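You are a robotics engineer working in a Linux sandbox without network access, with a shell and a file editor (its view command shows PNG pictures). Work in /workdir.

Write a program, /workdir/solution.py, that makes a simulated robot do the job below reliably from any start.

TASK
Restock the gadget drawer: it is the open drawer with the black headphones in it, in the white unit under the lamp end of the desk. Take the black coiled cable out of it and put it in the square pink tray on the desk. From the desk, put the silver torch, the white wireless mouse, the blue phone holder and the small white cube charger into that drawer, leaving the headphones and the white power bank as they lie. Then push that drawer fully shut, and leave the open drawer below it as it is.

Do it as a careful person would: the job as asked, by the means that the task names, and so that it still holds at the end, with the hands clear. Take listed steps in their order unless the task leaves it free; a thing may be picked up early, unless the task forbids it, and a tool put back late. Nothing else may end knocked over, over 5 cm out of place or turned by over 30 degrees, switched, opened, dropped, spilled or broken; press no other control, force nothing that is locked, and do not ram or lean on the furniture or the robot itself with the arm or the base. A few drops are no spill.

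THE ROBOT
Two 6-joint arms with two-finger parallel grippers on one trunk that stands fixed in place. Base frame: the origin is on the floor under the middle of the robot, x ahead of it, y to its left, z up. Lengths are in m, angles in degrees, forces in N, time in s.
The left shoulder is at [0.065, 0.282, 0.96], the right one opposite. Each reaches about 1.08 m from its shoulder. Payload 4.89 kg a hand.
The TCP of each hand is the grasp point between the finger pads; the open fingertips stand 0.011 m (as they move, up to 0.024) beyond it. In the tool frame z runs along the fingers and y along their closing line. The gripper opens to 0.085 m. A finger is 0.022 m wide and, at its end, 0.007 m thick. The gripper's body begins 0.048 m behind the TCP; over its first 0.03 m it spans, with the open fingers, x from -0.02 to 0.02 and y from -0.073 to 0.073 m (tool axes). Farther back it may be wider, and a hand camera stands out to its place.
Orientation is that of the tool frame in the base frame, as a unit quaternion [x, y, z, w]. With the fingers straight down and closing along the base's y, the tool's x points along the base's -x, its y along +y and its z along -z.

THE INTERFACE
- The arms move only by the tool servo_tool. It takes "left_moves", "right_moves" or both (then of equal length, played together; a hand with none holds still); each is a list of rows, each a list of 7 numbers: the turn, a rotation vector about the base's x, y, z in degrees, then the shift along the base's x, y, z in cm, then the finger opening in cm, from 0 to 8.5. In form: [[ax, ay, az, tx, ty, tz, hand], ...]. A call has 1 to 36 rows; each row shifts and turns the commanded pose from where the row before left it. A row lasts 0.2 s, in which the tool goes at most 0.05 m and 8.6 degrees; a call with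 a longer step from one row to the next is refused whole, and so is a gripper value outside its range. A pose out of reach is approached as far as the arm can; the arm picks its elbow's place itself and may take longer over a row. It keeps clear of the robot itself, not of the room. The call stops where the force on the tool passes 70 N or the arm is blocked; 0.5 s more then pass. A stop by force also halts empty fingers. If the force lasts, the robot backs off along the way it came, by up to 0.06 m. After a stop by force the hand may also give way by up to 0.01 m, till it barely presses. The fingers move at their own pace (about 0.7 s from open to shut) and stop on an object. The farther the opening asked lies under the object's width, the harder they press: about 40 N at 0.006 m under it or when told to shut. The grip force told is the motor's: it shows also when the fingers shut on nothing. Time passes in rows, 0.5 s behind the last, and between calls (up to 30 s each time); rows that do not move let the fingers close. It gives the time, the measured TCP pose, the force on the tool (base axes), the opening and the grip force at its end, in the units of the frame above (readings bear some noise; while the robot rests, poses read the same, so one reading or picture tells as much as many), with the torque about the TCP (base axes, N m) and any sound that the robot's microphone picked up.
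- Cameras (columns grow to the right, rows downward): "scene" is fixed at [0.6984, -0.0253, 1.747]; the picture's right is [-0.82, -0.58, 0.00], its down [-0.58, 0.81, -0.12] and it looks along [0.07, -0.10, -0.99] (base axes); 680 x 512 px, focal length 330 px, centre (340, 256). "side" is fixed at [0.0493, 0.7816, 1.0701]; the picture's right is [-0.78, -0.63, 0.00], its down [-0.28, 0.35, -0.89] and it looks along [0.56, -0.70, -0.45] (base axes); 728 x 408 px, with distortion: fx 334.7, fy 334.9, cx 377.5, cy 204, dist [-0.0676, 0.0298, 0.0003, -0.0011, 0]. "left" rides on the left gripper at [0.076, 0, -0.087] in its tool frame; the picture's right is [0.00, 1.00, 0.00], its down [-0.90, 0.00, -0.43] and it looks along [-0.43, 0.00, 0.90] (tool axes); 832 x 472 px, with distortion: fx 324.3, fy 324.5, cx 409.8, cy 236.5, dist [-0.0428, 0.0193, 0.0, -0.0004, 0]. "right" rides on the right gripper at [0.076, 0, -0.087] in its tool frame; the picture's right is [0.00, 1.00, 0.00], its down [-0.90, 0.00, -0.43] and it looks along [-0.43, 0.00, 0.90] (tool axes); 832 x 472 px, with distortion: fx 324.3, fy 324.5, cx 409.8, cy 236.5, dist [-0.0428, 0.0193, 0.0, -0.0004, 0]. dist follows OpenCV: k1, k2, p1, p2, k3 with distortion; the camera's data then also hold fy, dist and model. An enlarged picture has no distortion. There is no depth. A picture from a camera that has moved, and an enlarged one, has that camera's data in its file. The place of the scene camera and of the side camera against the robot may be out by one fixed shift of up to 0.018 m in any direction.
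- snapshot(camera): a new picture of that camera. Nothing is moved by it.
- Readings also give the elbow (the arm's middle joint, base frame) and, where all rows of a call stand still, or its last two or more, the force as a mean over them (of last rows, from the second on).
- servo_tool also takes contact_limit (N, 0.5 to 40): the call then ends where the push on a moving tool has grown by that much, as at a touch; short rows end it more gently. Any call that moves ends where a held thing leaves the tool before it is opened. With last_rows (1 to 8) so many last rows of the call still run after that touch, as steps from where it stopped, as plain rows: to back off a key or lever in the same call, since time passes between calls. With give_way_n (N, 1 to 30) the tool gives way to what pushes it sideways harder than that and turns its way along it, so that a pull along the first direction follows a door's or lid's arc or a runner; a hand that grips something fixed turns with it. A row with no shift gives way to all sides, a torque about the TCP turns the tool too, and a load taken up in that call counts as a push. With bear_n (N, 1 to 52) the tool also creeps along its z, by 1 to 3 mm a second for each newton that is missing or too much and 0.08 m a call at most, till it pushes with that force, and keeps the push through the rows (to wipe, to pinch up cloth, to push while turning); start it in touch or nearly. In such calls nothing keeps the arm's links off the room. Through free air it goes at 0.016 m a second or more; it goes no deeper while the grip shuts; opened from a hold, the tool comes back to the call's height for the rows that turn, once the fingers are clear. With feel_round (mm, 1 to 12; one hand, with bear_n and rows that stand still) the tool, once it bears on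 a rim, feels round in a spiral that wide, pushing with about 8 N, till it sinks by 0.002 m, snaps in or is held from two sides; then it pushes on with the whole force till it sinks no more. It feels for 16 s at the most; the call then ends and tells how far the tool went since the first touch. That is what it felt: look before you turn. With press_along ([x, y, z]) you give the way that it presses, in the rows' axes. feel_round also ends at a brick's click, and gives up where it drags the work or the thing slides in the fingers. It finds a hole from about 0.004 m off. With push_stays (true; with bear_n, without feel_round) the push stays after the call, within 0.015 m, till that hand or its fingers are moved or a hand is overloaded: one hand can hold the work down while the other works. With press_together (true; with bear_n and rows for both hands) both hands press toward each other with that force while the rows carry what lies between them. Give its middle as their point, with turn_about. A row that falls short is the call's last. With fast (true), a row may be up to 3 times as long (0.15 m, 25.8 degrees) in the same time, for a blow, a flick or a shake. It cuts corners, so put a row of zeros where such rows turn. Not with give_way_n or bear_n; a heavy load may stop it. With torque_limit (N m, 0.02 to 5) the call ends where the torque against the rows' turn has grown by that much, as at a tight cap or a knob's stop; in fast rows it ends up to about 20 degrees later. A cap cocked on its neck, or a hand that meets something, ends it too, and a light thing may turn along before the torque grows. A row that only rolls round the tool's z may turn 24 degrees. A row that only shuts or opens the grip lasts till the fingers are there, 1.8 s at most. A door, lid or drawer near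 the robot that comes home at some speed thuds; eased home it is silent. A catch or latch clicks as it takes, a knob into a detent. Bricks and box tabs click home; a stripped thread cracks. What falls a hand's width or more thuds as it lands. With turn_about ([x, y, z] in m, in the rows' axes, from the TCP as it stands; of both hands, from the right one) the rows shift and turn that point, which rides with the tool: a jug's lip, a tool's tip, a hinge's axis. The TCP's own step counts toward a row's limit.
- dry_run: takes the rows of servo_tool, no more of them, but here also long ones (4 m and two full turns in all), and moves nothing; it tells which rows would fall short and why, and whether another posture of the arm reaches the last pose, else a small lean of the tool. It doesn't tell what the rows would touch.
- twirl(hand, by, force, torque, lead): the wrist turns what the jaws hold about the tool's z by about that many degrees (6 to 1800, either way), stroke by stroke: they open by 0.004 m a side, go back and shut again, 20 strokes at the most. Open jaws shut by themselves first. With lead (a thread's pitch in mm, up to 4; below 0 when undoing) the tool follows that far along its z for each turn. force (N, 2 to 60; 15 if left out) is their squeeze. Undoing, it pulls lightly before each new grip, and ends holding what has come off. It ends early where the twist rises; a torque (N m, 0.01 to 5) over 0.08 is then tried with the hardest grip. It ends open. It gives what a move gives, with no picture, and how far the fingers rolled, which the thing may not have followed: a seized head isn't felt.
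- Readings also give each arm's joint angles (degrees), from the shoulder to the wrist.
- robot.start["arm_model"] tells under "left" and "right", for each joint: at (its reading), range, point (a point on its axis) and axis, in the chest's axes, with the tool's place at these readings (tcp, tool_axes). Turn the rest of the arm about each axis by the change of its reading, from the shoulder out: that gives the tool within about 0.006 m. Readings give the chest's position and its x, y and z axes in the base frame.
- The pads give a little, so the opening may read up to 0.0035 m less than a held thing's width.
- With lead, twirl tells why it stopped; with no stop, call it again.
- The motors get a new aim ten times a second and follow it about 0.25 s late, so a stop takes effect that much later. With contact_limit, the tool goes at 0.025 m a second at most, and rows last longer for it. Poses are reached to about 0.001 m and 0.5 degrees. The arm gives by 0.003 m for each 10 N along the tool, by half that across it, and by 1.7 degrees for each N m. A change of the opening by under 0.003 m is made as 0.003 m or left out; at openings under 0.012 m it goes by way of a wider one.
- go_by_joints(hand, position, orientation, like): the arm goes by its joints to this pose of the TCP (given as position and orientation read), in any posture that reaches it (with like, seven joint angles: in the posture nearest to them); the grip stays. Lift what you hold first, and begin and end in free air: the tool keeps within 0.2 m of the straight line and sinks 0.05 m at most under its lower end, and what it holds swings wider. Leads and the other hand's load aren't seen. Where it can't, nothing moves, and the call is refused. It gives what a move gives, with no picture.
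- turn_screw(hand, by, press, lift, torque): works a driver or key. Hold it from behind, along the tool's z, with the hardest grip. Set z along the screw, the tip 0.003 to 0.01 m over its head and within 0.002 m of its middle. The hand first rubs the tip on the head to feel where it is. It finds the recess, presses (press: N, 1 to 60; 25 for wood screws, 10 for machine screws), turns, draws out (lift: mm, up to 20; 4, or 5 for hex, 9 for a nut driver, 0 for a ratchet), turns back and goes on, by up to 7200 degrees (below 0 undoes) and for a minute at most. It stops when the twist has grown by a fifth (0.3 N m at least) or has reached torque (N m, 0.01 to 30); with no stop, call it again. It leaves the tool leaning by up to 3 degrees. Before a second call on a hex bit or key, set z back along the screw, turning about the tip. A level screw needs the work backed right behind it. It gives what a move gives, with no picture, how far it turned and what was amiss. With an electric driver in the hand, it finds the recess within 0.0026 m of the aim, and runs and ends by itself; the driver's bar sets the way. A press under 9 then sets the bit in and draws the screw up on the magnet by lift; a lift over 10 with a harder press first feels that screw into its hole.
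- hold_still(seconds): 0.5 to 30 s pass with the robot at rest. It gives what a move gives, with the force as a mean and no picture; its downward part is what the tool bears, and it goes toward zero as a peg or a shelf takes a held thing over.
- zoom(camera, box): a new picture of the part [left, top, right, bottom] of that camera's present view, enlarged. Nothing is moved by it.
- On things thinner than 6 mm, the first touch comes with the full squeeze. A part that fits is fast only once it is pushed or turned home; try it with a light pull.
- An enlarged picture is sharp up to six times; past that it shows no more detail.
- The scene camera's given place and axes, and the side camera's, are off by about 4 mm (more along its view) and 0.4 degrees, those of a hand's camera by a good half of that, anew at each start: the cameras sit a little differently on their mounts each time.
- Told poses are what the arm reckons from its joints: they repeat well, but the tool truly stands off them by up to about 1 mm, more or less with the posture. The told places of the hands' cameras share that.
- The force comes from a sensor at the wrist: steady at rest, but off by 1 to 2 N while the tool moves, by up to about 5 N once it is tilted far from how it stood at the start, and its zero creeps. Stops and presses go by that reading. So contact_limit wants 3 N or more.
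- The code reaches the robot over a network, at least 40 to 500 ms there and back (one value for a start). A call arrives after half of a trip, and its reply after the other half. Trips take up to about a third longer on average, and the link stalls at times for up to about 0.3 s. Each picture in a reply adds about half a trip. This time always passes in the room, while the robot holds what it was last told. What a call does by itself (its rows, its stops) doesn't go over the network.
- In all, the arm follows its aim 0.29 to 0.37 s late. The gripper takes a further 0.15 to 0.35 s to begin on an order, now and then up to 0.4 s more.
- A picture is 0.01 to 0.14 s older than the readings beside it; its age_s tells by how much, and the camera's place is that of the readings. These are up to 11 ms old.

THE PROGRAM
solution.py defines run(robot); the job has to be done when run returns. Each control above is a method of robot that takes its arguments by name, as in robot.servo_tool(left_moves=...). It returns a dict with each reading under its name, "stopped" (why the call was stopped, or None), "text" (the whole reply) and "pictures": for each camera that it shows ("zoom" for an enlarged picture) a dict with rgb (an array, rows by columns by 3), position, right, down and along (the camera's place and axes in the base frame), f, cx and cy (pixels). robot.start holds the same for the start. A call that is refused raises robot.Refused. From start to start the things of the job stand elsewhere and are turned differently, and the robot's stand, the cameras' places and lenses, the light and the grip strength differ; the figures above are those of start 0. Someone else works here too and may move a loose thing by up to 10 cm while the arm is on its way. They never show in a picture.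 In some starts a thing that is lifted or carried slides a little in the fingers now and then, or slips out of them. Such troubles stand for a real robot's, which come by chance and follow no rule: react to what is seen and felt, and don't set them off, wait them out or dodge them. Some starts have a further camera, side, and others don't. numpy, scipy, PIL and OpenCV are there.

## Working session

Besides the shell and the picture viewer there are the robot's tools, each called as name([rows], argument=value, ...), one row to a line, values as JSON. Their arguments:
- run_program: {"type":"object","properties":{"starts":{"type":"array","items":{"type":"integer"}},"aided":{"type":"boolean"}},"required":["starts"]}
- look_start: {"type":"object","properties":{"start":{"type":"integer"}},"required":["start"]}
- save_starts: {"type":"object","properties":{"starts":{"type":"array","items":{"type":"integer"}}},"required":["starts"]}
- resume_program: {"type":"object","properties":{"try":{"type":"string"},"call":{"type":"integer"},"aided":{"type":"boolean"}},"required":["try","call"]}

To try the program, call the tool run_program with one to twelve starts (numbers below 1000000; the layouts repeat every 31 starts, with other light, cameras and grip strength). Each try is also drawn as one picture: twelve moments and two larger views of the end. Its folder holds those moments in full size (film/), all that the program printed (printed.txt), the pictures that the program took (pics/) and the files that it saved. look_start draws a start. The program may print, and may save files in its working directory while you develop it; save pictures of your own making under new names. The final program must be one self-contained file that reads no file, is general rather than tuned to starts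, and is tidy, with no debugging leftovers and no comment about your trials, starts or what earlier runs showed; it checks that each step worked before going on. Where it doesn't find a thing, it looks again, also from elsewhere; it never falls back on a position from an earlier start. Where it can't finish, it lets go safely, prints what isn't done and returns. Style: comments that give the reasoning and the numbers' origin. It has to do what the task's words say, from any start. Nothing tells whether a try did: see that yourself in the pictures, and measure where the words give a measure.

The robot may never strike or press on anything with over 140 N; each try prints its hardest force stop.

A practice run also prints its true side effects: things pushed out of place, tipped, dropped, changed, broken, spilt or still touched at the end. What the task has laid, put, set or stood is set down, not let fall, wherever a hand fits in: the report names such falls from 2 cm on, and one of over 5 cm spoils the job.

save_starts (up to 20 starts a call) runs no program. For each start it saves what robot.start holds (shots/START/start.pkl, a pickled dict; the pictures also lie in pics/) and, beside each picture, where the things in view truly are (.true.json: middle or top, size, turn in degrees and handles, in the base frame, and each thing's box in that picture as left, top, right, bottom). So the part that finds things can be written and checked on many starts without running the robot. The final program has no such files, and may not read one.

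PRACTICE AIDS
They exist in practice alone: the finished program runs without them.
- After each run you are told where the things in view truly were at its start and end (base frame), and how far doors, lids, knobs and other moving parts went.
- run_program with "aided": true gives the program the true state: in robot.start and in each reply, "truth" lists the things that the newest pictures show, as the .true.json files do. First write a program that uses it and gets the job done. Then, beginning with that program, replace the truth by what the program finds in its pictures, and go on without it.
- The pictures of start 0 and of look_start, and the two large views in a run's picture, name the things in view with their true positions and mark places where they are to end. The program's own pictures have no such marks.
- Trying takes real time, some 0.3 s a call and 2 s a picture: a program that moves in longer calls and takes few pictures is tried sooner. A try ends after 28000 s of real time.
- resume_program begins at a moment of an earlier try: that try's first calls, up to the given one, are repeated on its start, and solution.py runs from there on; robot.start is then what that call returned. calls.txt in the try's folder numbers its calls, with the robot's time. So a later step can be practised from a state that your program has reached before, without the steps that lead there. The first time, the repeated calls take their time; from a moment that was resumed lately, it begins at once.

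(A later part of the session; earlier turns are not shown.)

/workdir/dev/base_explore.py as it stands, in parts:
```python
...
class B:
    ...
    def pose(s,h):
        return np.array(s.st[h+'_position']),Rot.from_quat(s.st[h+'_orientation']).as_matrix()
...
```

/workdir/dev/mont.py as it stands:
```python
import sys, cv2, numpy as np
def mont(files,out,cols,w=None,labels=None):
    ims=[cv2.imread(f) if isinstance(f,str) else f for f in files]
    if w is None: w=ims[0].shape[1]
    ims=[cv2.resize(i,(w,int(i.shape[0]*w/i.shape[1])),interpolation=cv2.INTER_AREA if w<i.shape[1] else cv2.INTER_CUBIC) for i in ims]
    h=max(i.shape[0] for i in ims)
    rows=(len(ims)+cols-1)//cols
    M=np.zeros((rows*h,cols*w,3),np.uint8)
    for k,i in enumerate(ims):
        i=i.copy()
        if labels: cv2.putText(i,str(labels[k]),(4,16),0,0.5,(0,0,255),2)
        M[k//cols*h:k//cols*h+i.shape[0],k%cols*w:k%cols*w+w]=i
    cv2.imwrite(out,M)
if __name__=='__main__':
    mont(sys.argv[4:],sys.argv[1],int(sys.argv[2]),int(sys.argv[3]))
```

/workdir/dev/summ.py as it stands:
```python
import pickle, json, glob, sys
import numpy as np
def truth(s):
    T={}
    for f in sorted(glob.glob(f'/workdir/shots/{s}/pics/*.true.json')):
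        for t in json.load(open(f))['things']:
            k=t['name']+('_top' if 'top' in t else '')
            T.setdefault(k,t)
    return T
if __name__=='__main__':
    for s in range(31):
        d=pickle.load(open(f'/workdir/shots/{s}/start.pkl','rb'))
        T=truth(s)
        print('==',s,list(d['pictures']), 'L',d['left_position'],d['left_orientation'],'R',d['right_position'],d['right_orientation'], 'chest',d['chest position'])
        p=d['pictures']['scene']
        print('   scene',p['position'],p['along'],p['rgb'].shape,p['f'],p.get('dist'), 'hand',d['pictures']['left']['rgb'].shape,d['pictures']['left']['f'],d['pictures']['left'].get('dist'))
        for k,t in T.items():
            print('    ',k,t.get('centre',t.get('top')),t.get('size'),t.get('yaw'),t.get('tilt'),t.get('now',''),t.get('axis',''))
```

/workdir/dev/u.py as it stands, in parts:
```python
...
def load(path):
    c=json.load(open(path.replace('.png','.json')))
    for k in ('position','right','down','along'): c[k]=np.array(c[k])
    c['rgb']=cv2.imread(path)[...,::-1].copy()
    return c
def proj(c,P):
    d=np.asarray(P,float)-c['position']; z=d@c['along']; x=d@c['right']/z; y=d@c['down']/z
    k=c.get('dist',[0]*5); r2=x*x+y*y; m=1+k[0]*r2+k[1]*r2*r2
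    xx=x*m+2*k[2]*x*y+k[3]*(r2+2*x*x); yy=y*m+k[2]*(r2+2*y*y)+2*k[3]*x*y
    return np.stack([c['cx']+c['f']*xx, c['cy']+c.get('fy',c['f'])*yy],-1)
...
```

run_program(starts=[0], aided=true)

```text
start 0: the program crashed; ended at 7 s after 4 calls; force stops 0; side effects: none; picture: runs/007_start0/film.png
truly, at the start (base frame, m): coiled cable middle [0.413, 0.305, 0.294], turned -104.0 degrees; pink tray top [0.875, -0.07, 0.737], turned -90.0 degrees; torch middle [0.834, -0.46, 0.756], turned 18.0 degrees; inside of the left unit middle drawer top [0.625, 0.25, 0.287], turned -90.0 degrees; white wireless mouse middle [0.976, -0.226, 0.751], turned 101.0 degrees; blue phone holder middle [0.863, 0.039, 0.745], turned 4.0 degrees; small white charger middle [0.949, 0.114, 0.747], turned 153.0 degrees; left unit middle drawer middle [0.608, 0.25, 0.331], slid to 0.41 (shut 0.0, open 0.42); sticky notes middle [0.84, 0.33, 0.739], turned -82.0 degrees; lid middle [0.99, 0.36, 0.944], turned -90.0 degrees; marker pen middle [0.87, 0.19, 0.743], turned -20.0 degrees; water bottle middle [0.99, 0.36, 0.84], turned -90.0 degrees; pink tray middle [0.875, -0.07, 0.749], turned -90.0 degrees; mug middle [1.05, 0.25, 0.781], turned 50.0 degrees
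truly, at the end (base frame, m): coiled cable middle [0.413, 0.305, 0.294], turned -104.0 degrees; pink tray top [0.875, -0.07, 0.737], turned -90.0 degrees; torch middle [0.834, -0.46, 0.756], turned 18.0 degrees; inside of the left unit middle drawer top [0.625, 0.25, 0.287], turned -90.0 degrees; white wireless mouse middle [0.976, -0.226, 0.751], turned 101.0 degrees; blue phone holder middle [0.863, 0.039, 0.745], turned 4.0 degrees; small white charger middle [0.949, 0.114, 0.747], turned 153.0 degrees; left unit middle drawer middle [0.608, 0.25, 0.331], slid to 0.41 (shut 0.0, open 0.42); power bank middle [0.47, 0.17, 0.295], turned -87.0 degrees; headphones middle [0.7, 0.25, 0.324], turned -90.0 degrees; left unit second drawer middle [0.617, 0.25, 0.179], slid to 0.4013 (shut 0.0, open 0.42); waste bin bail middle [0.222, 0.443, 0.224], turned to -0.0 degrees (shut 0.0, open 120.0)
truly, parts that move: left unit middle drawer slides from 0 (shut) to 420 (open) mm: 410 at the start, 410 to 410 on the way, 410 at the end; left unit second drawer slides from 0 (shut) to 420 (open) mm: 401.3 at the start, 401.3 to 401.3 on the way, 401.3 at the end; waste bin bail turns from 0 (shut) to 120 (open) degrees: -0 at the start, -0 to -0 on the way, -0 at the end
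right go [ 0.6 -0.4  1. ] -> [0.5998, -0.4004, 1.0] None clock 2.1 [] real 1.35 q [-12.3, 7.7, 0.0, 103.0, 110.7, 89.9, -12.3]
left go [0.5  0.28 0.8 ] -> [0.4995, 0.2798, 0.7999] None clock 4.8 [] real 1.71 q [11.2, 20.3, 0.0, 127.8, 149.2, 109.9, 87.1]
left go [0.447 0.32  0.45 ] -> [0.4468, 0.3209, 0.4507] None clock 7.0 [] real 1.46 q [6.9, 78.7, 0.0, 120.8, 202.0, 109.8, 82.5]
    T {'name': 'coiled cable', 'centre': [0.413, 0.305, 0.294], 'size': [0.112, 0.069, 0.014], 'yaw': -104.0, 'tilt': 0, 'foot_top_z': [0.287, 0.301]}
Traceback (most recent call last):
  File "solution.py", line 42, in run
    b.go('left',[0.447,0.32,0.45],ori(76,20)); look('left','cable')
                                               ~~~~^^^^^^^^^^^^^^^^
  File "solution.py", line 39, in look
    r=robot.snapshot(camera=h); tr(r,*n); print('   F',r[h+'_force'],r[h+'_wrist_torque'],r[h+'_gripper_width'])
                                                       ~^^^^^^^^^^^^
KeyError: 'left_force'
```

```bash
cd /workdir/runs/007_start0; grep -v '^right_\|^chest\|^left_' printed.txt | sed 's/\[\] real.*//' | cut -c1-200; cd pics;  python3 ../../../dev/mont.py /workdir/v/a.png 5 400 $(ls *.png | grep -v '^000')
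```

```text
right go [ 0.6 -0.4  1. ] -> [0.5998, -0.4004, 1.0] None clock 2.1 
left go [0.5  0.28 0.8 ] -> [0.4995, 0.2798, 0.7999] None clock 4.8 
left go [0.447 0.32  0.45 ] -> [0.4468, 0.3209, 0.4507] None clock 7.0 
    T {'name': 'coiled cable', 'centre': [0.413, 0.305, 0.294], 'size': [0.112, 0.069, 0.014], 'yaw': -104.0, 'tilt': 0, 'foot_top_z': [0.287, 0.301]}
Traceback (most recent call last):
  File "solution.py", line 42, in run
    b.go('left',[0.447,0.32,0.45],ori(76,20)); look('left','cable')
                                               ~~~~^^^^^^^^^^^^^^^^
  File "solution.py", line 39, in look
    r=robot.snapshot(camera=h); tr(r,*n); print('   F',r[h+'_force'],r[h+'_wrist_torque'],r[h+'_gripper_width'])
                                                       ~^^^^^^^^^^^^
KeyError: 'left_force'
```

View /workdir/v/a.png

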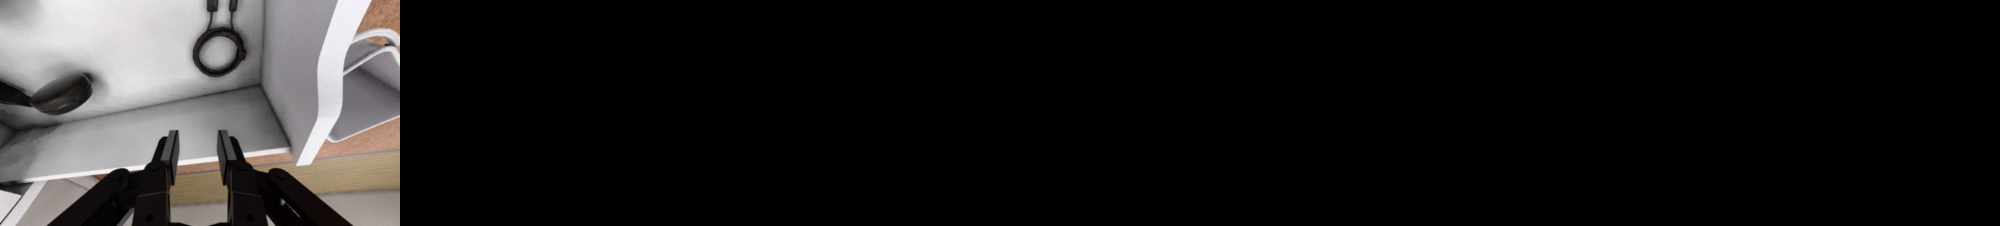

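```bash
cd /workdir && sed -i "s/tr(r,\*n); print('   F',r\[/tr(r,*n); r=b.st; print('   F',r[/" solution.py && grep -n "def look" -A1 solution.py
```

```text
38:    def look(h,*n):
39-        r=robot.snapshot(camera=h); tr(r,*n); r=b.st; print('   F',r[h+'_force'],r[h+'_wrist_torque'],r[h+'_gripper_width'])
```

run_program(starts=[0], aided=true)

```text
start 0: the program ran to its end; ended at 84 s after 64 calls; force stops 0; side effects: none; picture: runs/008_start0/film.png
truly, at the start (base frame, m): coiled cable middle [0.413, 0.305, 0.294], turned -104.0 degrees; pink tray top [0.875, -0.07, 0.737], turned -90.0 degrees; torch middle [0.834, -0.46, 0.756], turned 18.0 degrees; inside of the left unit middle drawer top [0.625, 0.25, 0.287], turned -90.0 degrees; white wireless mouse middle [0.976, -0.226, 0.751], turned 101.0 degrees; blue phone holder middle [0.863, 0.039, 0.745], turned 4.0 degrees; small white charger middle [0.949, 0.114, 0.747], turned 153.0 degrees; left unit middle drawer middle [0.608, 0.25, 0.331], slid to 0.41 (shut 0.0, open 0.42); sticky notes middle [0.84, 0.33, 0.739], turned -82.0 degrees; lid middle [0.99, 0.36, 0.944], turned -90.0 degrees; marker pen middle [0.87, 0.19, 0.743], turned -20.0 degrees; water bottle middle [0.99, 0.36, 0.84], turned -90.0 degrees; pink tray middle [0.875, -0.07, 0.749], turned -90.0 degrees; mug middle [1.05, 0.25, 0.781], turned 50.0 degrees
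truly, at the end (base frame, m): coiled cable middle [0.874, -0.074, 0.745], turned 165.0 degrees; pink tray top [0.875, -0.07, 0.737], turned -90.0 degrees; torch middle [0.83, -0.299, 0.756], turned -1.0 degrees; white wireless mouse middle [0.976, -0.226, 0.751], turned 101.0 degrees; blue phone holder middle [0.863, 0.039, 0.745], turned 4.0 degrees; small white charger middle [0.949, 0.114, 0.747], turned 153.0 degrees; left unit middle drawer middle [1.018, 0.25, 0.331], slid to 0.0 (shut 0.0, open 0.42); sticky notes middle [0.84, 0.33, 0.739], turned -82.0 degrees; highlighter middle [0.88, 0.18, 0.581], turned 5.0 degrees; marker pen middle [0.87, 0.19, 0.743], turned -20.0 degrees; watch band box lid middle [0.661, 0.18, 0.2], turned to -0.0 degrees (shut 0.0, open 170.0); left unit second drawer middle [0.617, 0.25, 0.179], slid to 0.4013 (shut 0.0, open 0.42); watch band box middle [0.661, 0.18, 0.192], turned -79.0 degrees; screen protector box middle [0.647, 0.202, 0.179], turned -94.0 degrees; wet wipe sachet middle [0.619, 0.22, 0.171], turned -93.0 degrees; dry wipe sachet middle [0.611, 0.215, 0.168], turned -89.0 degrees
truly, parts that move: left unit middle drawer slides from 0 (shut) to 420 (open) mm: 410 at the start, -0 to 410 on the way, 0 at the end; left unit second drawer slides from 0 (shut) to 420 (open) mm: 401.3 at the start, 401.3 to 401.3 on the way, 401.3 at the end; waste bin bail turns from 0 (shut) to 120 (open) degrees: -0 at the start, -0 to -0 on the way, -0 at the end; wireless mouse scroll wheel turns from 0 (shut) to 360 (open) degrees: 0 at the start, 0 to 0 on the way, 0 at the end; battery charger switch slides from 0 (shut) to 12 (open) mm: 0 at the start, 0 to 0 on the way, 0 at the end; tester key slides from 0 (shut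) to 2 (open) mm: -0 at the start, -0 to -0 on the way, -0 at the end; left unit fourth drawer slides from 0 (shut) to 420 (open) mm: 0 at the start, 0 to 0 on the way, 0 at the end; watch band box lid turns from 0 (shut) to 170 (open) degrees: -0 at the start, -0 to -0 on the way, -0 at the end
 drawer', 'centre': [0.88, 0.25, 0.331], 'now': 0.1378}
    T {'name': 'left unit second drawer', 'centre': [0.617, 0.25, 0.179], 'now': 0.4013}
   F [-3.5, 0.8, 3.4] [-0.1, -0.12, -0.02] 0.0
left go [0.55 0.25 0.39] -> [0.55, 0.2498, 0.3887] None clock 70.4 [] real 1.58 q [4.2, 81.5, 0.0, 101.2, 182.6, 90.1, 4.1]
left go [0.55 0.25 0.36] -> [0.5492, 0.2502, 0.3601] None clock 72.4 [] real 1.85 q [6.2, 108.3, 0.0, 92.6, 245.9, 94.3, 4.6]
left go [0.69 0.25 0.36] -> [0.6895, 0.2502, 0.3594] None clock 76.1 [] real 5.01 q [4.4, 104.7, 0.0, 77.1, 226.5, 93.0, 3.2]
    T {'name': 'left unit middle drawer', 'centre': [0.982, 0.25, 0.331], 'now': 0.0356}
    T {'name': 'left unit second drawer', 'centre': [0.617, 0.25, 0.179], 'now': 0.4013}
   F [-4.2, 0.7, -2.2] [-0.16, -0.34, -0.1] 0.0
left go [0.76 0.25 0.36] -> [0.7253, 0.2499, 0.3599] stopped in row 13 (left hand): the force on the tool changed by as much as was asked; the commanded pose now lies on the row's line, as far along as the tool got clock 79.3 [] real 3.98 q [4.1, 104.7, 0.0, 71.9, 221.5, 92.8, 3.0]
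    T {'name': 'left unit middle drawer', 'centre': [1.018, 0.25, 0.331], 'now': -0.0}
    T {'name': 'left unit second drawer', 'centre': [0.617, 0.25, 0.179], 'now': 0.4013}
   F [-2.2, 1.1, -1.0] [-0.16, -0.25, -0.1] 0.0
right_gripper_width: 0.0505
right_gripper_force: 0.0
right_joint angles: [-12.2, 7.8, 0.0, 103.0, 110.8, 90.0, -12.3]
right_elbow: [0.118, -0.4249, 1.381]
left joints allow a turn about the tool's z of: [170.0, -170.0]
chest position: [-0.0001, 0.0, 0.96]
chest axes: [[1.0, -0.0001, 0.0], [0.0001, 1.0, 0.0], [0.0, 0.0, 1.0]]
heard: thud
stopped in row 13 (left hand): the force on the tool changed by as much as was asked; the commanded pose now lies on the row's line, as far along as the tool got
left go [0.6  0.25 0.42] -> [0.6002, 0.2498, 0.4204] None clock 81.5 [] real 2.02 q [5.4, 98.4, 0.0, 97.5, 240.9, 93.8, 4.0]
    T {'name': 'left unit middle drawer', 'centre': [1.018, 0.25, 0.331], 'now': 0.0}
    T {'name': 'left unit second drawer', 'centre': [0.617, 0.25, 0.179], 'now': 0.4013}
   F [0.0, 1.3, -1.9] [-0.15, -0.21, -0.12] 0.0
left go [0.55 0.25 0.6 ] -> [0.5492, 0.2499, 0.6003] None clock 83.8 [] real 1.91 q [4.2, 50.9, 0.0, 118.7, 169.5, 90.1, 4.0]
    T {'name': 'left unit middle drawer', 'centre': [1.018, 0.25, 0.331], 'now': 0.0}
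    T {'name': 'left unit second drawer', 'centre': [0.617, 0.25, 0.179], 'now': 0.4013}
   F [-0.3, -0.1, -0.9] [0.03, -0.05, -0.01] 0.0
```

```bash
cd /workdir/runs/008_start0; grep -v '^right_\|^chest\|^left_' printed.txt | sed 's/\[\] real.*//' | sed "s/'size.*'yaw'//" | cut -c1-200; cd pics;  python3 ../../../dev/mont.py /workdir/v/a.png 5 400 $(ls *.png | grep -v '^000')
```

```text
right go [ 0.6 -0.4  1. ] -> [0.5998, -0.4004, 1.0] None clock 2.1 
left go [0.5  0.28 0.8 ] -> [0.4995, 0.2798, 0.7999] None clock 4.8 
left go [0.447 0.32  0.45 ] -> [0.4468, 0.3209, 0.4507] None clock 7.0 
    T {'name': 'coiled cable', 'centre': [0.413, 0.305, 0.294], : -104.0, 'tilt': 0, 'foot_top_z': [0.287, 0.301]}
   F [0.3, -0.6, 0.0] [0.06, 0.02, 0.03] 0.0316
left go [0.447 0.316 0.33 ] -> [0.4475, 0.3159, 0.3307] None clock 8.4 
    T {'name': 'coiled cable', 'centre': [0.413, 0.305, 0.294], : -104.0, 'tilt': 0, 'foot_top_z': [0.287, 0.301]}
   F [-0.2, 0.0, 0.7] [-0.03, -0.04, 0.01] 0.0316
left go [0.447 0.312 0.316] -> [0.4468, 0.3122, 0.3149] None clock 10.0 
    T {'name': 'coiled cable', 'centre': [0.413, 0.305, 0.294], : -104.0, 'tilt': 0, 'foot_top_z': [0.287, 0.301]}
   F [-0.3, -0.4, 0.0] [0.05, -0.06, 0.01] 0.0316
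  grip 0 0.0133 39.9 [-0.3, -0.6, 0.3] None 11.6
    T {'name': 'coiled cable', 'centre': [0.416, 0.306, 0.294], : -106.0, 'tilt': 0, 'foot_top_z': [0.287, 0.301]}
   F [-0.3, -0.6, 0.3] [0.03, -0.03, 0.01] 0.0133
left go [0.447 0.312 0.45 ] -> [0.4471, 0.3118, 0.4502] None clock 13.2 
    T {'name': 'coiled cable', 'centre': [0.416, 0.305, 0.429], : -106.0, 'tilt': 0, 'foot_top_z': [0.422, 0.436]}
   F [-0.5, -0.2, -0.6] [0.01, -0.1, -0.02] 0.0133
left go [0.55 0.25 0.85] -> [0.5511, 0.2502, 0.8495] None clock 16.1 
    T {'name': 'coiled cable', 'centre': [0.542, 0.281, 0.829], : 169.0, 'tilt': 0, 'foot_top_z': [0.822, 0.836]}
   F [-0.4, 0.4, -1.5] [-0.09, -0.12, -0.02] 0.0133
left go [0.8  0.1  0.85] -> [0.7997, 0.0997, 0.8501] None clock 18.5 
left go [ 0.88 -0.1   0.8 ] -> [0.8798, -0.0996, 0.8001] None clock 20.2 
    T {'name': 'coiled cable', 'centre': [0.872, -0.069, 0.779], : 168.0, 'tilt': 0, 'foot_top_z': [0.772, 0.786]}
   F [-0.4, 1.0, -1.5] [-0.18, -0.1, -0.04] 0.0133
left go [ 0.88  -0.1    0.755] -> [0.8798, -0.0994, 0.788] stopped in row 6 (left hand): the force on the tool changed by as much as was asked; the commanded pose now lies on the row's line, as far al
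    T {'name': 'coiled cable', 'centre': [0.871, -0.069, 0.769], : 169.0, 'tilt': 3, 'foot_top_z': [0.759, 0.779]}
   F [-0.3, 0.5, -1.6] [-0.11, -0.09, -0.04] 0.0133
 0.05, 0.0]
left joints allow a turn about the tool's z of: [190.0, -160.0]
stopped in row 6 (left hand): the force on the tool changed by as much as was asked; the commanded pose now lies on the row's line, as far along as the tool got
  grip 2.8 0.0281 0.0 [-0.3, 0.5, -1.4] None 23.4
    T {'name': 'coiled cable', 'centre': [0.874, -0.074, 0.745], : 165.0, 'tilt': 0, 'foot_top_z': [0.738, 0.752]}
   F [-0.3, 0.5, -1.4] [-0.1, -0.11, -0.03] 0.0281
left go [ 0.86 -0.09  0.85] -> [0.8597, -0.0901, 0.8497] None clock 24.6 
    T {'name': 'coiled cable', 'centre': [0.874, -0.074, 0.745], : 165.0, 'tilt': 0, 'foot_top_z': [0.738, 0.752]}
   F [0.2, 0.7, -1.3] [-0.1, -0.03, -0.03] 0.0281
left go [0.55 0.25 0.9 ] -> [0.549, 0.2497, 0.9004] None clock 27.6 
  grip 6 0.0603 0.0 [-0.3, -0.5, -0.1] None 29.1
right go [ 0.834 -0.46   0.86 ] -> [0.8337, -0.4602, 0.8606] None clock 31.1 
    T {'name': 'torch', 'centre': [0.834, -0.46, 0.756], : 18.0, 'tilt': 0, 'foot_top_z': [0.734, 0.778]}
   F [-0.5, -0.1, 0.5] [0.02, -0.07, -0.01] 0.0603
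right go [ 0.834 -0.46   0.762] -> [0.8346, -0.4602, 0.7613] None clock 32.9 
    T {'name': 'torch', 'centre': [0.834, -0.46, 0.756], : 18.0, 'tilt': 0, 'foot_top_z': [0.734, 0.778]}
   F [-0.4, -0.1, 0.5] [0.02, -0.05, 0.0] 0.0603
  grip 1.5 0.0296 40.2 [-0.8, -0.4, 1.7] None 34.7
    T {'name': 'torch', 'centre': [0.834, -0.46, 0.756], : 18.0, 'tilt': 0, 'foot_top_z': [0.734, 0.778]}
   F [-0.8, -0.4, 1.7] [0.04, 0.06, 0.01] 0.0296
right go [ 0.834 -0.46   0.84 ] -> [0.8335, -0.4606, 0.8398] None clock 35.9 
    T {'name': 'torch', 'centre': [0.833, -0.46, 0.835], : 18.0, 'tilt': 0, 'foot_top_z': [0.812, 0.857]}
   F [0.2, 0.1, -2.8] [-0.04, 0.05, -0.02] 0.0296
right go [ 0.83 -0.3   0.8 ] -> [0.8305, -0.2988, 0.7999] None clock 37.5 
    T {'name': 'torch', 'centre': [0.83, -0.298, 0.795], : 0.0, 'tilt': 0, 'foot_top_z': [0.772, 0.817]}
   F [0.3, -0.4, -2.0] [0.06, 0.08, 0.01] 0.0296
right go [ 0.83 -0.3   0.75] -> [0.8308, -0.3, 0.7615] stopped in row 13 (right hand): the force on the tool changed by as much as was asked; the commanded pose now lies on the row's line, as far alon
    T {'name': 'torch', 'centre': [0.83, -0.299, 0.756], : -1.0, 'tilt': 0, 'foot_top_z': [0.734, 0.778]}
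   F [-0.4, -0.4, 0.6] [0.05, -0.02, 0.0] 0.0296
  grip 5 0.0505 0.1 [0.3, -0.4, 0.3] None 42.1
    T {'name': 'torch', 'centre': [0.83, -0.299, 0.756], : -1.0, 'tilt': 0, 'foot_top_z': [0.734, 0.778]}
   F [0.3, -0.4, 0.3] [0.05, 0.08, 0.01] 0.0505
right go [ 0.83 -0.3   0.86] -> [0.8298, -0.3004, 0.8595] None clock 43.5 
    T {'name': 'torch', 'centre': [0.83, -0.299, 0.756], : -1.0, 'tilt': 0, 'foot_top_z': [0.734, 0.778]}
   F [-0.5, 0.2, -0.2] [-0.02, -0.07, 0.0] 0.0505
right go [ 0.6 -0.4  1. ] -> [0.6004, -0.3997, 1.0] None clock 51.4 
  grip 0 0.0 30.0 [-0.8, 0.4, -0.5] None 52.9
left go [0.45 0.25 0.55] -> [0.4498, 0.2496, 0.5495] None clock 55.4 
left go [0.3  0.25 0.47] -> [0.3001, 0.25, 0.4706] None clock 56.9 
    T {'name': 'left unit middle drawer', 'centre': [0.608, 0.25, 0.331], 'now': 0.41}
    T {'name': 'left unit second drawer', 'centre': [0.617, 0.25, 0.179], 'now': 0.4013}
   F [-0.3, 0.2, -0.5] [0.01, -0.02, 0.02] 0.0
left go [0.3  0.25 0.39] -> [0.2999, 0.2499, 0.3896] None clock 58.6 
left go [0.345 0.25  0.39 ] -> [0.3278, 0.2496, 0.389] stopped in row 10 (left hand): the force on the tool changed by as much as was asked; the commanded pose now lies on the row's line, as far along
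    T {'name': 'left unit middle drawer', 'centre': [0.611, 0.25, 0.331], 'now': 0.4065}
    T {'name': 'left unit second drawer', 'centre': [0.617, 0.25, 0.179], 'now': 0.4013}
   F [-0.3, 0.1, -1.2] [-0.01, -0.05, 0.01] 0.0
left go [0.4  0.25 0.39] -> [0.3986, 0.2508, 0.3905] None clock 63.5 
   F [-3.6, -1.1, 0.2]
left go [0.5  0.25 0.39] -> [0.5004, 0.2496, 0.3905] None clock 66.4 
   F [-3.2, 1.4, -0.7]
left go [0.6  0.25 0.39] -> [0.6012, 0.2497, 0.3906] None clock 69.0 
   F [-3.5, 0.8, 3.4]
    T {'name': 'left unit middle drawer', 'centre': [0.88, 0.25, 0.331], 'now': 0.1378}
    T {'name': 'left unit second drawer', 'centre': [0.617, 0.25, 0.179], 'now': 0.4013}
   F [-3.5, 0.8, 3.4] [-0.1, -0.12, -0.02] 0.0
left go [0.55 0.25 0.39] -> [0.55, 0.2498, 0.3887] None clock 70.4 
left go [0.55 0.25 0.36] -> [0.5492, 0.2502, 0.3601] None clock 72.4 
left go [0.69 0.25 0.36] -> [0.6895, 0.2502, 0.3594] None clock 76.1 
    T {'name': 'left unit middle drawer', 'centre': [0.982, 0.25, 0.331], 'now': 0.0356}
    T {'name': 'left unit second drawer', 'centre': [0.617, 0.25, 0.179], 'now': 0.4013}
   F [-4.2, 0.7, -2.2] [-0.16, -0.34, -0.1] 0.0
left go [0.76 0.25 0.36] -> [0.7253, 0.2499, 0.3599] stopped in row 13 (left hand): the force on the tool changed by as much as was asked; the commanded pose now lies on the row's line, as far along a
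    T {'name': 'left unit middle drawer', 'centre': [1.018, 0.25, 0.331], 'now': -0.0}
    T {'name': 'left unit second drawer', 'centre': [0.617, 0.25, 0.179], 'now': 0.4013}
   F [-2.2, 1.1, -1.0] [-0.16, -0.25, -0.1] 0.0
left joints allow a turn about the tool's z of: [170.0, -170.0]
heard: thud
stopped in row 13 (left hand): the force on the tool changed by as much as was asked; the commanded pose now lies on the row's line, as far along as the tool got
left go [0.6  0.25 0.42] -> [0.6002, 0.2498, 0.4204] None clock 81.5 
    T {'name': 'left unit middle drawer', 'centre': [1.018, 0.25, 0.331], 'now': 0.0}
    T {'name': 'left unit second drawer', 'centre': [0.617, 0.25, 0.179], 'now': 0.4013}
   F [0.0, 1.3, -1.9] [-0.15, -0.21, -0.12] 0.0
left go [0.55 0.25 0.6 ] -> [0.5492, 0.2499, 0.6003] None clock 83.8 
    T {'name': 'left unit middle drawer', 'centre': [1.018, 0.25, 0.331], 'now': 0.0}
    T {'name': 'left unit second drawer', 'centre': [0.617, 0.25, 0.179], 'now': 0.4013}
   F [-0.3, -0.1, -0.9] [0.03, -0.05, -0.01] 0.0
```

View /workdir/v/a.png

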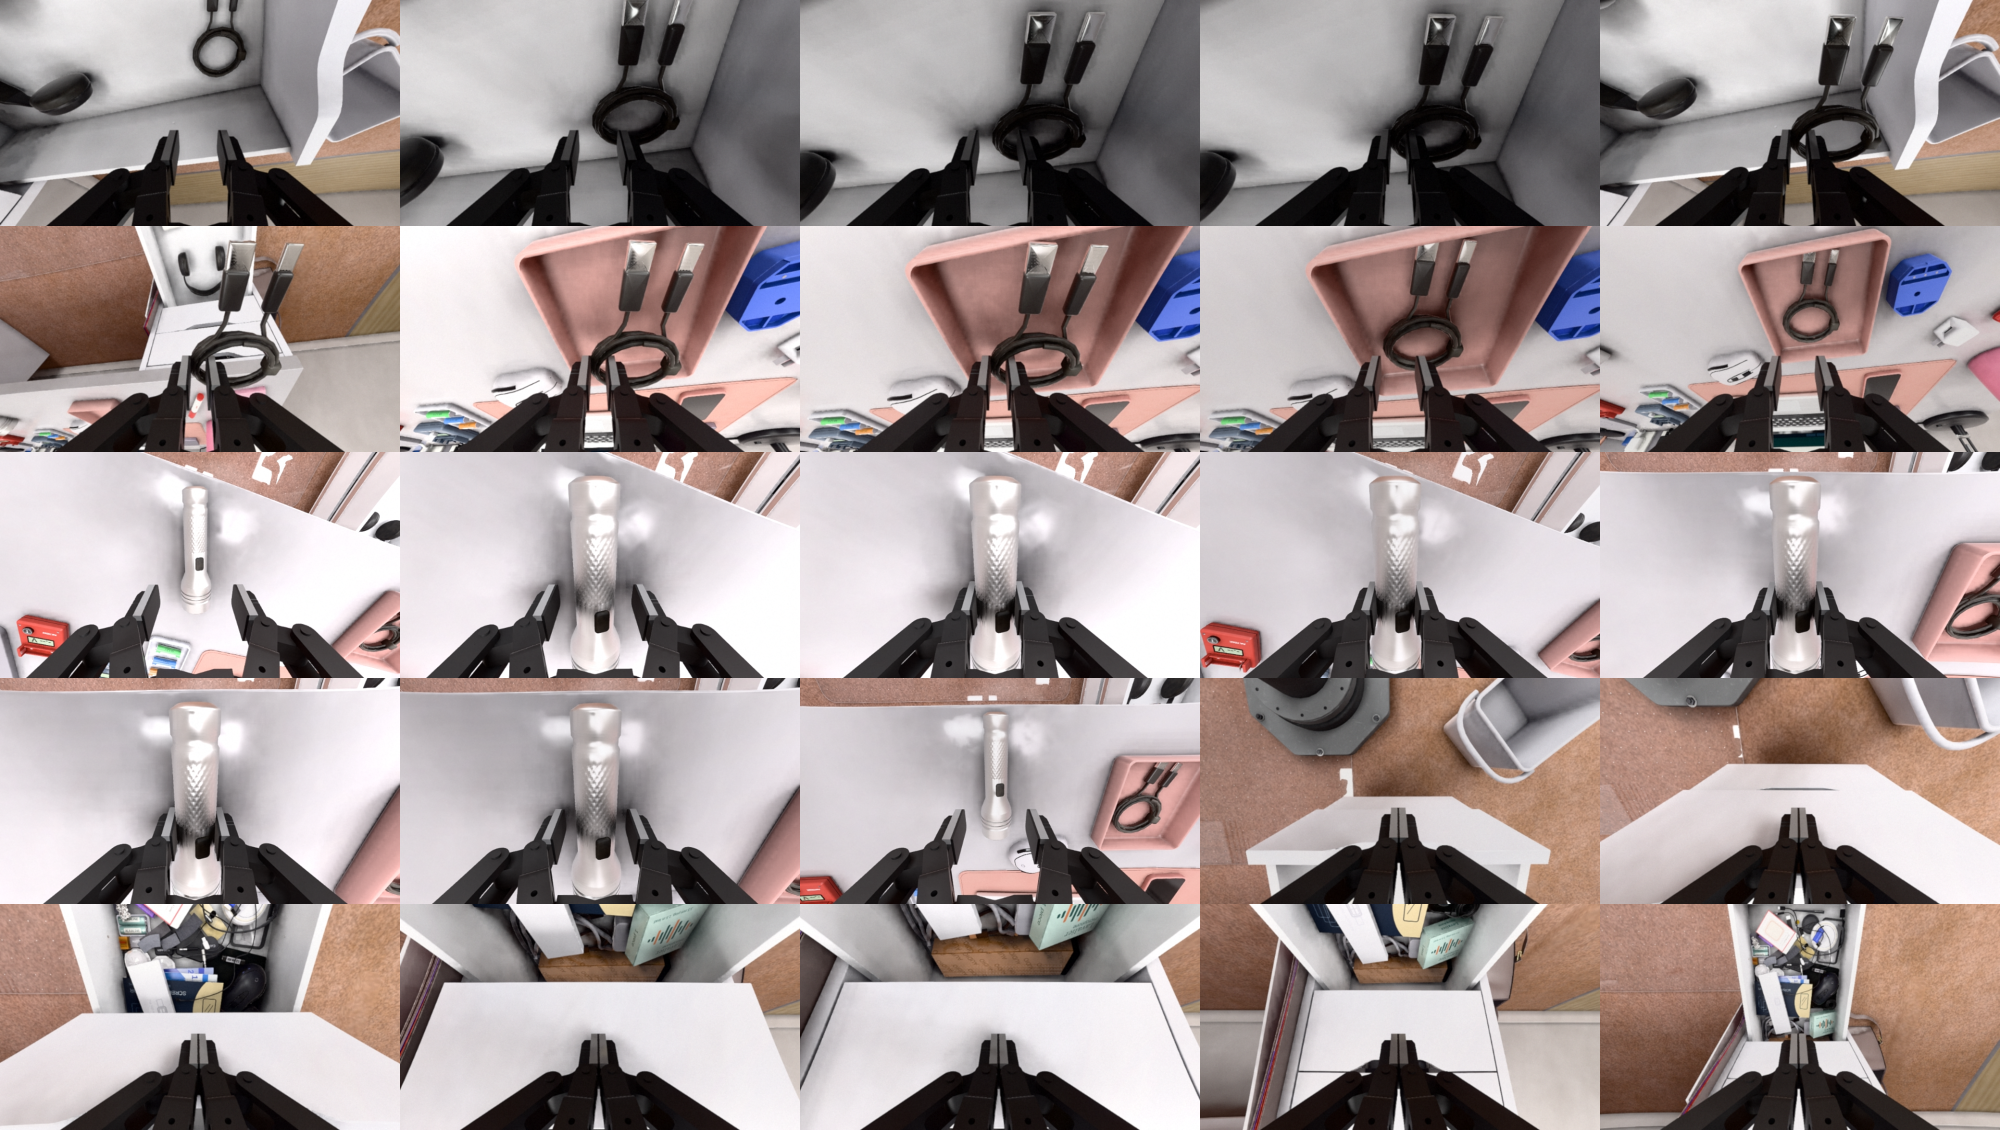

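```bash
cd /workdir && cat >> dev/u.py <<'E'
def local(c,pose,z,hx,hy,res=0.0002,grid=0.01):
    """picture laid on plane z in the thing's frame: x right, y up"""
    U,V=np.meshgrid(np.arange(-hx,hx,res),np.arange(hy,-hy,-res))
    a=np.radians(pose[2]); X=pose[0]+U*np.cos(a)-V*np.sin(a); Y=pose[1]+U*np.sin(a)+V*np.cos(a)
    uv=proj(c,np.stack([X,Y,np.full_like(X,z)],-1)).astype(np.float32)
    im=cv2.remap(c['rgb'][...,::-1].copy(),uv[...,0],uv[...,1],cv2.INTER_CUBIC)
    if grid:
        for x in np.arange(-np.floor(hx/grid)*grid,hx,grid):
            j=int(round((x+hx)/res)); im[::4,j:j+1]=(255,0,0); cv2.putText(im,f'{x*1000:.0f}',(j+1,10),0,0.35,(0,0,255),1)
        for y in np.arange(-np.floor(hy/grid)*grid,hy,grid):
            i=int(round((hy-y)/res)); im[i:i+1,::4]=(255,0,0); cv2.putText(im,f'{y*1000:.0f}',(0,i-2),0,0.35,(0,0,255),1)
    return im
E
python3 - <<'E'
import sys; sys.path.insert(0,'dev')
from u import *
P='runs/003_start0/pics/'
a=local(load(P+'008_zoom.png'),(0.413,0.305,-104),0.294,0.09,0.05)
b=local(load(P+'019_zoom.png'),(0.834,-0.46,18),0.756,0.09,0.05)
c=local(load(P+'013_zoom.png'),(0.863,0.039,4),0.757,0.045,0.05)
d=local(load(P+'014_zoom.png'),(0.949,0.114,153),0.760,0.045,0.05)
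e=local(load(P+'022_zoom.png'),(0.976,-0.226,101),0.762,0.09,0.05)
f=local(load(P+'012_left.png'),(0.875,-0.07,0),0.764,0.1125,0.1125,res=0.00025)
g=local(load(P+'018_right.png'),(0.77,-0.46,0),0.734,0.1125,0.1125,res=0.00025)
cv2.imwrite('v/a.png',np.vstack([np.hstack([a,b]),np.hstack([c,d,e]),np.hstack([f,g])[80:820]]))
E
```

```text
(no output)
```

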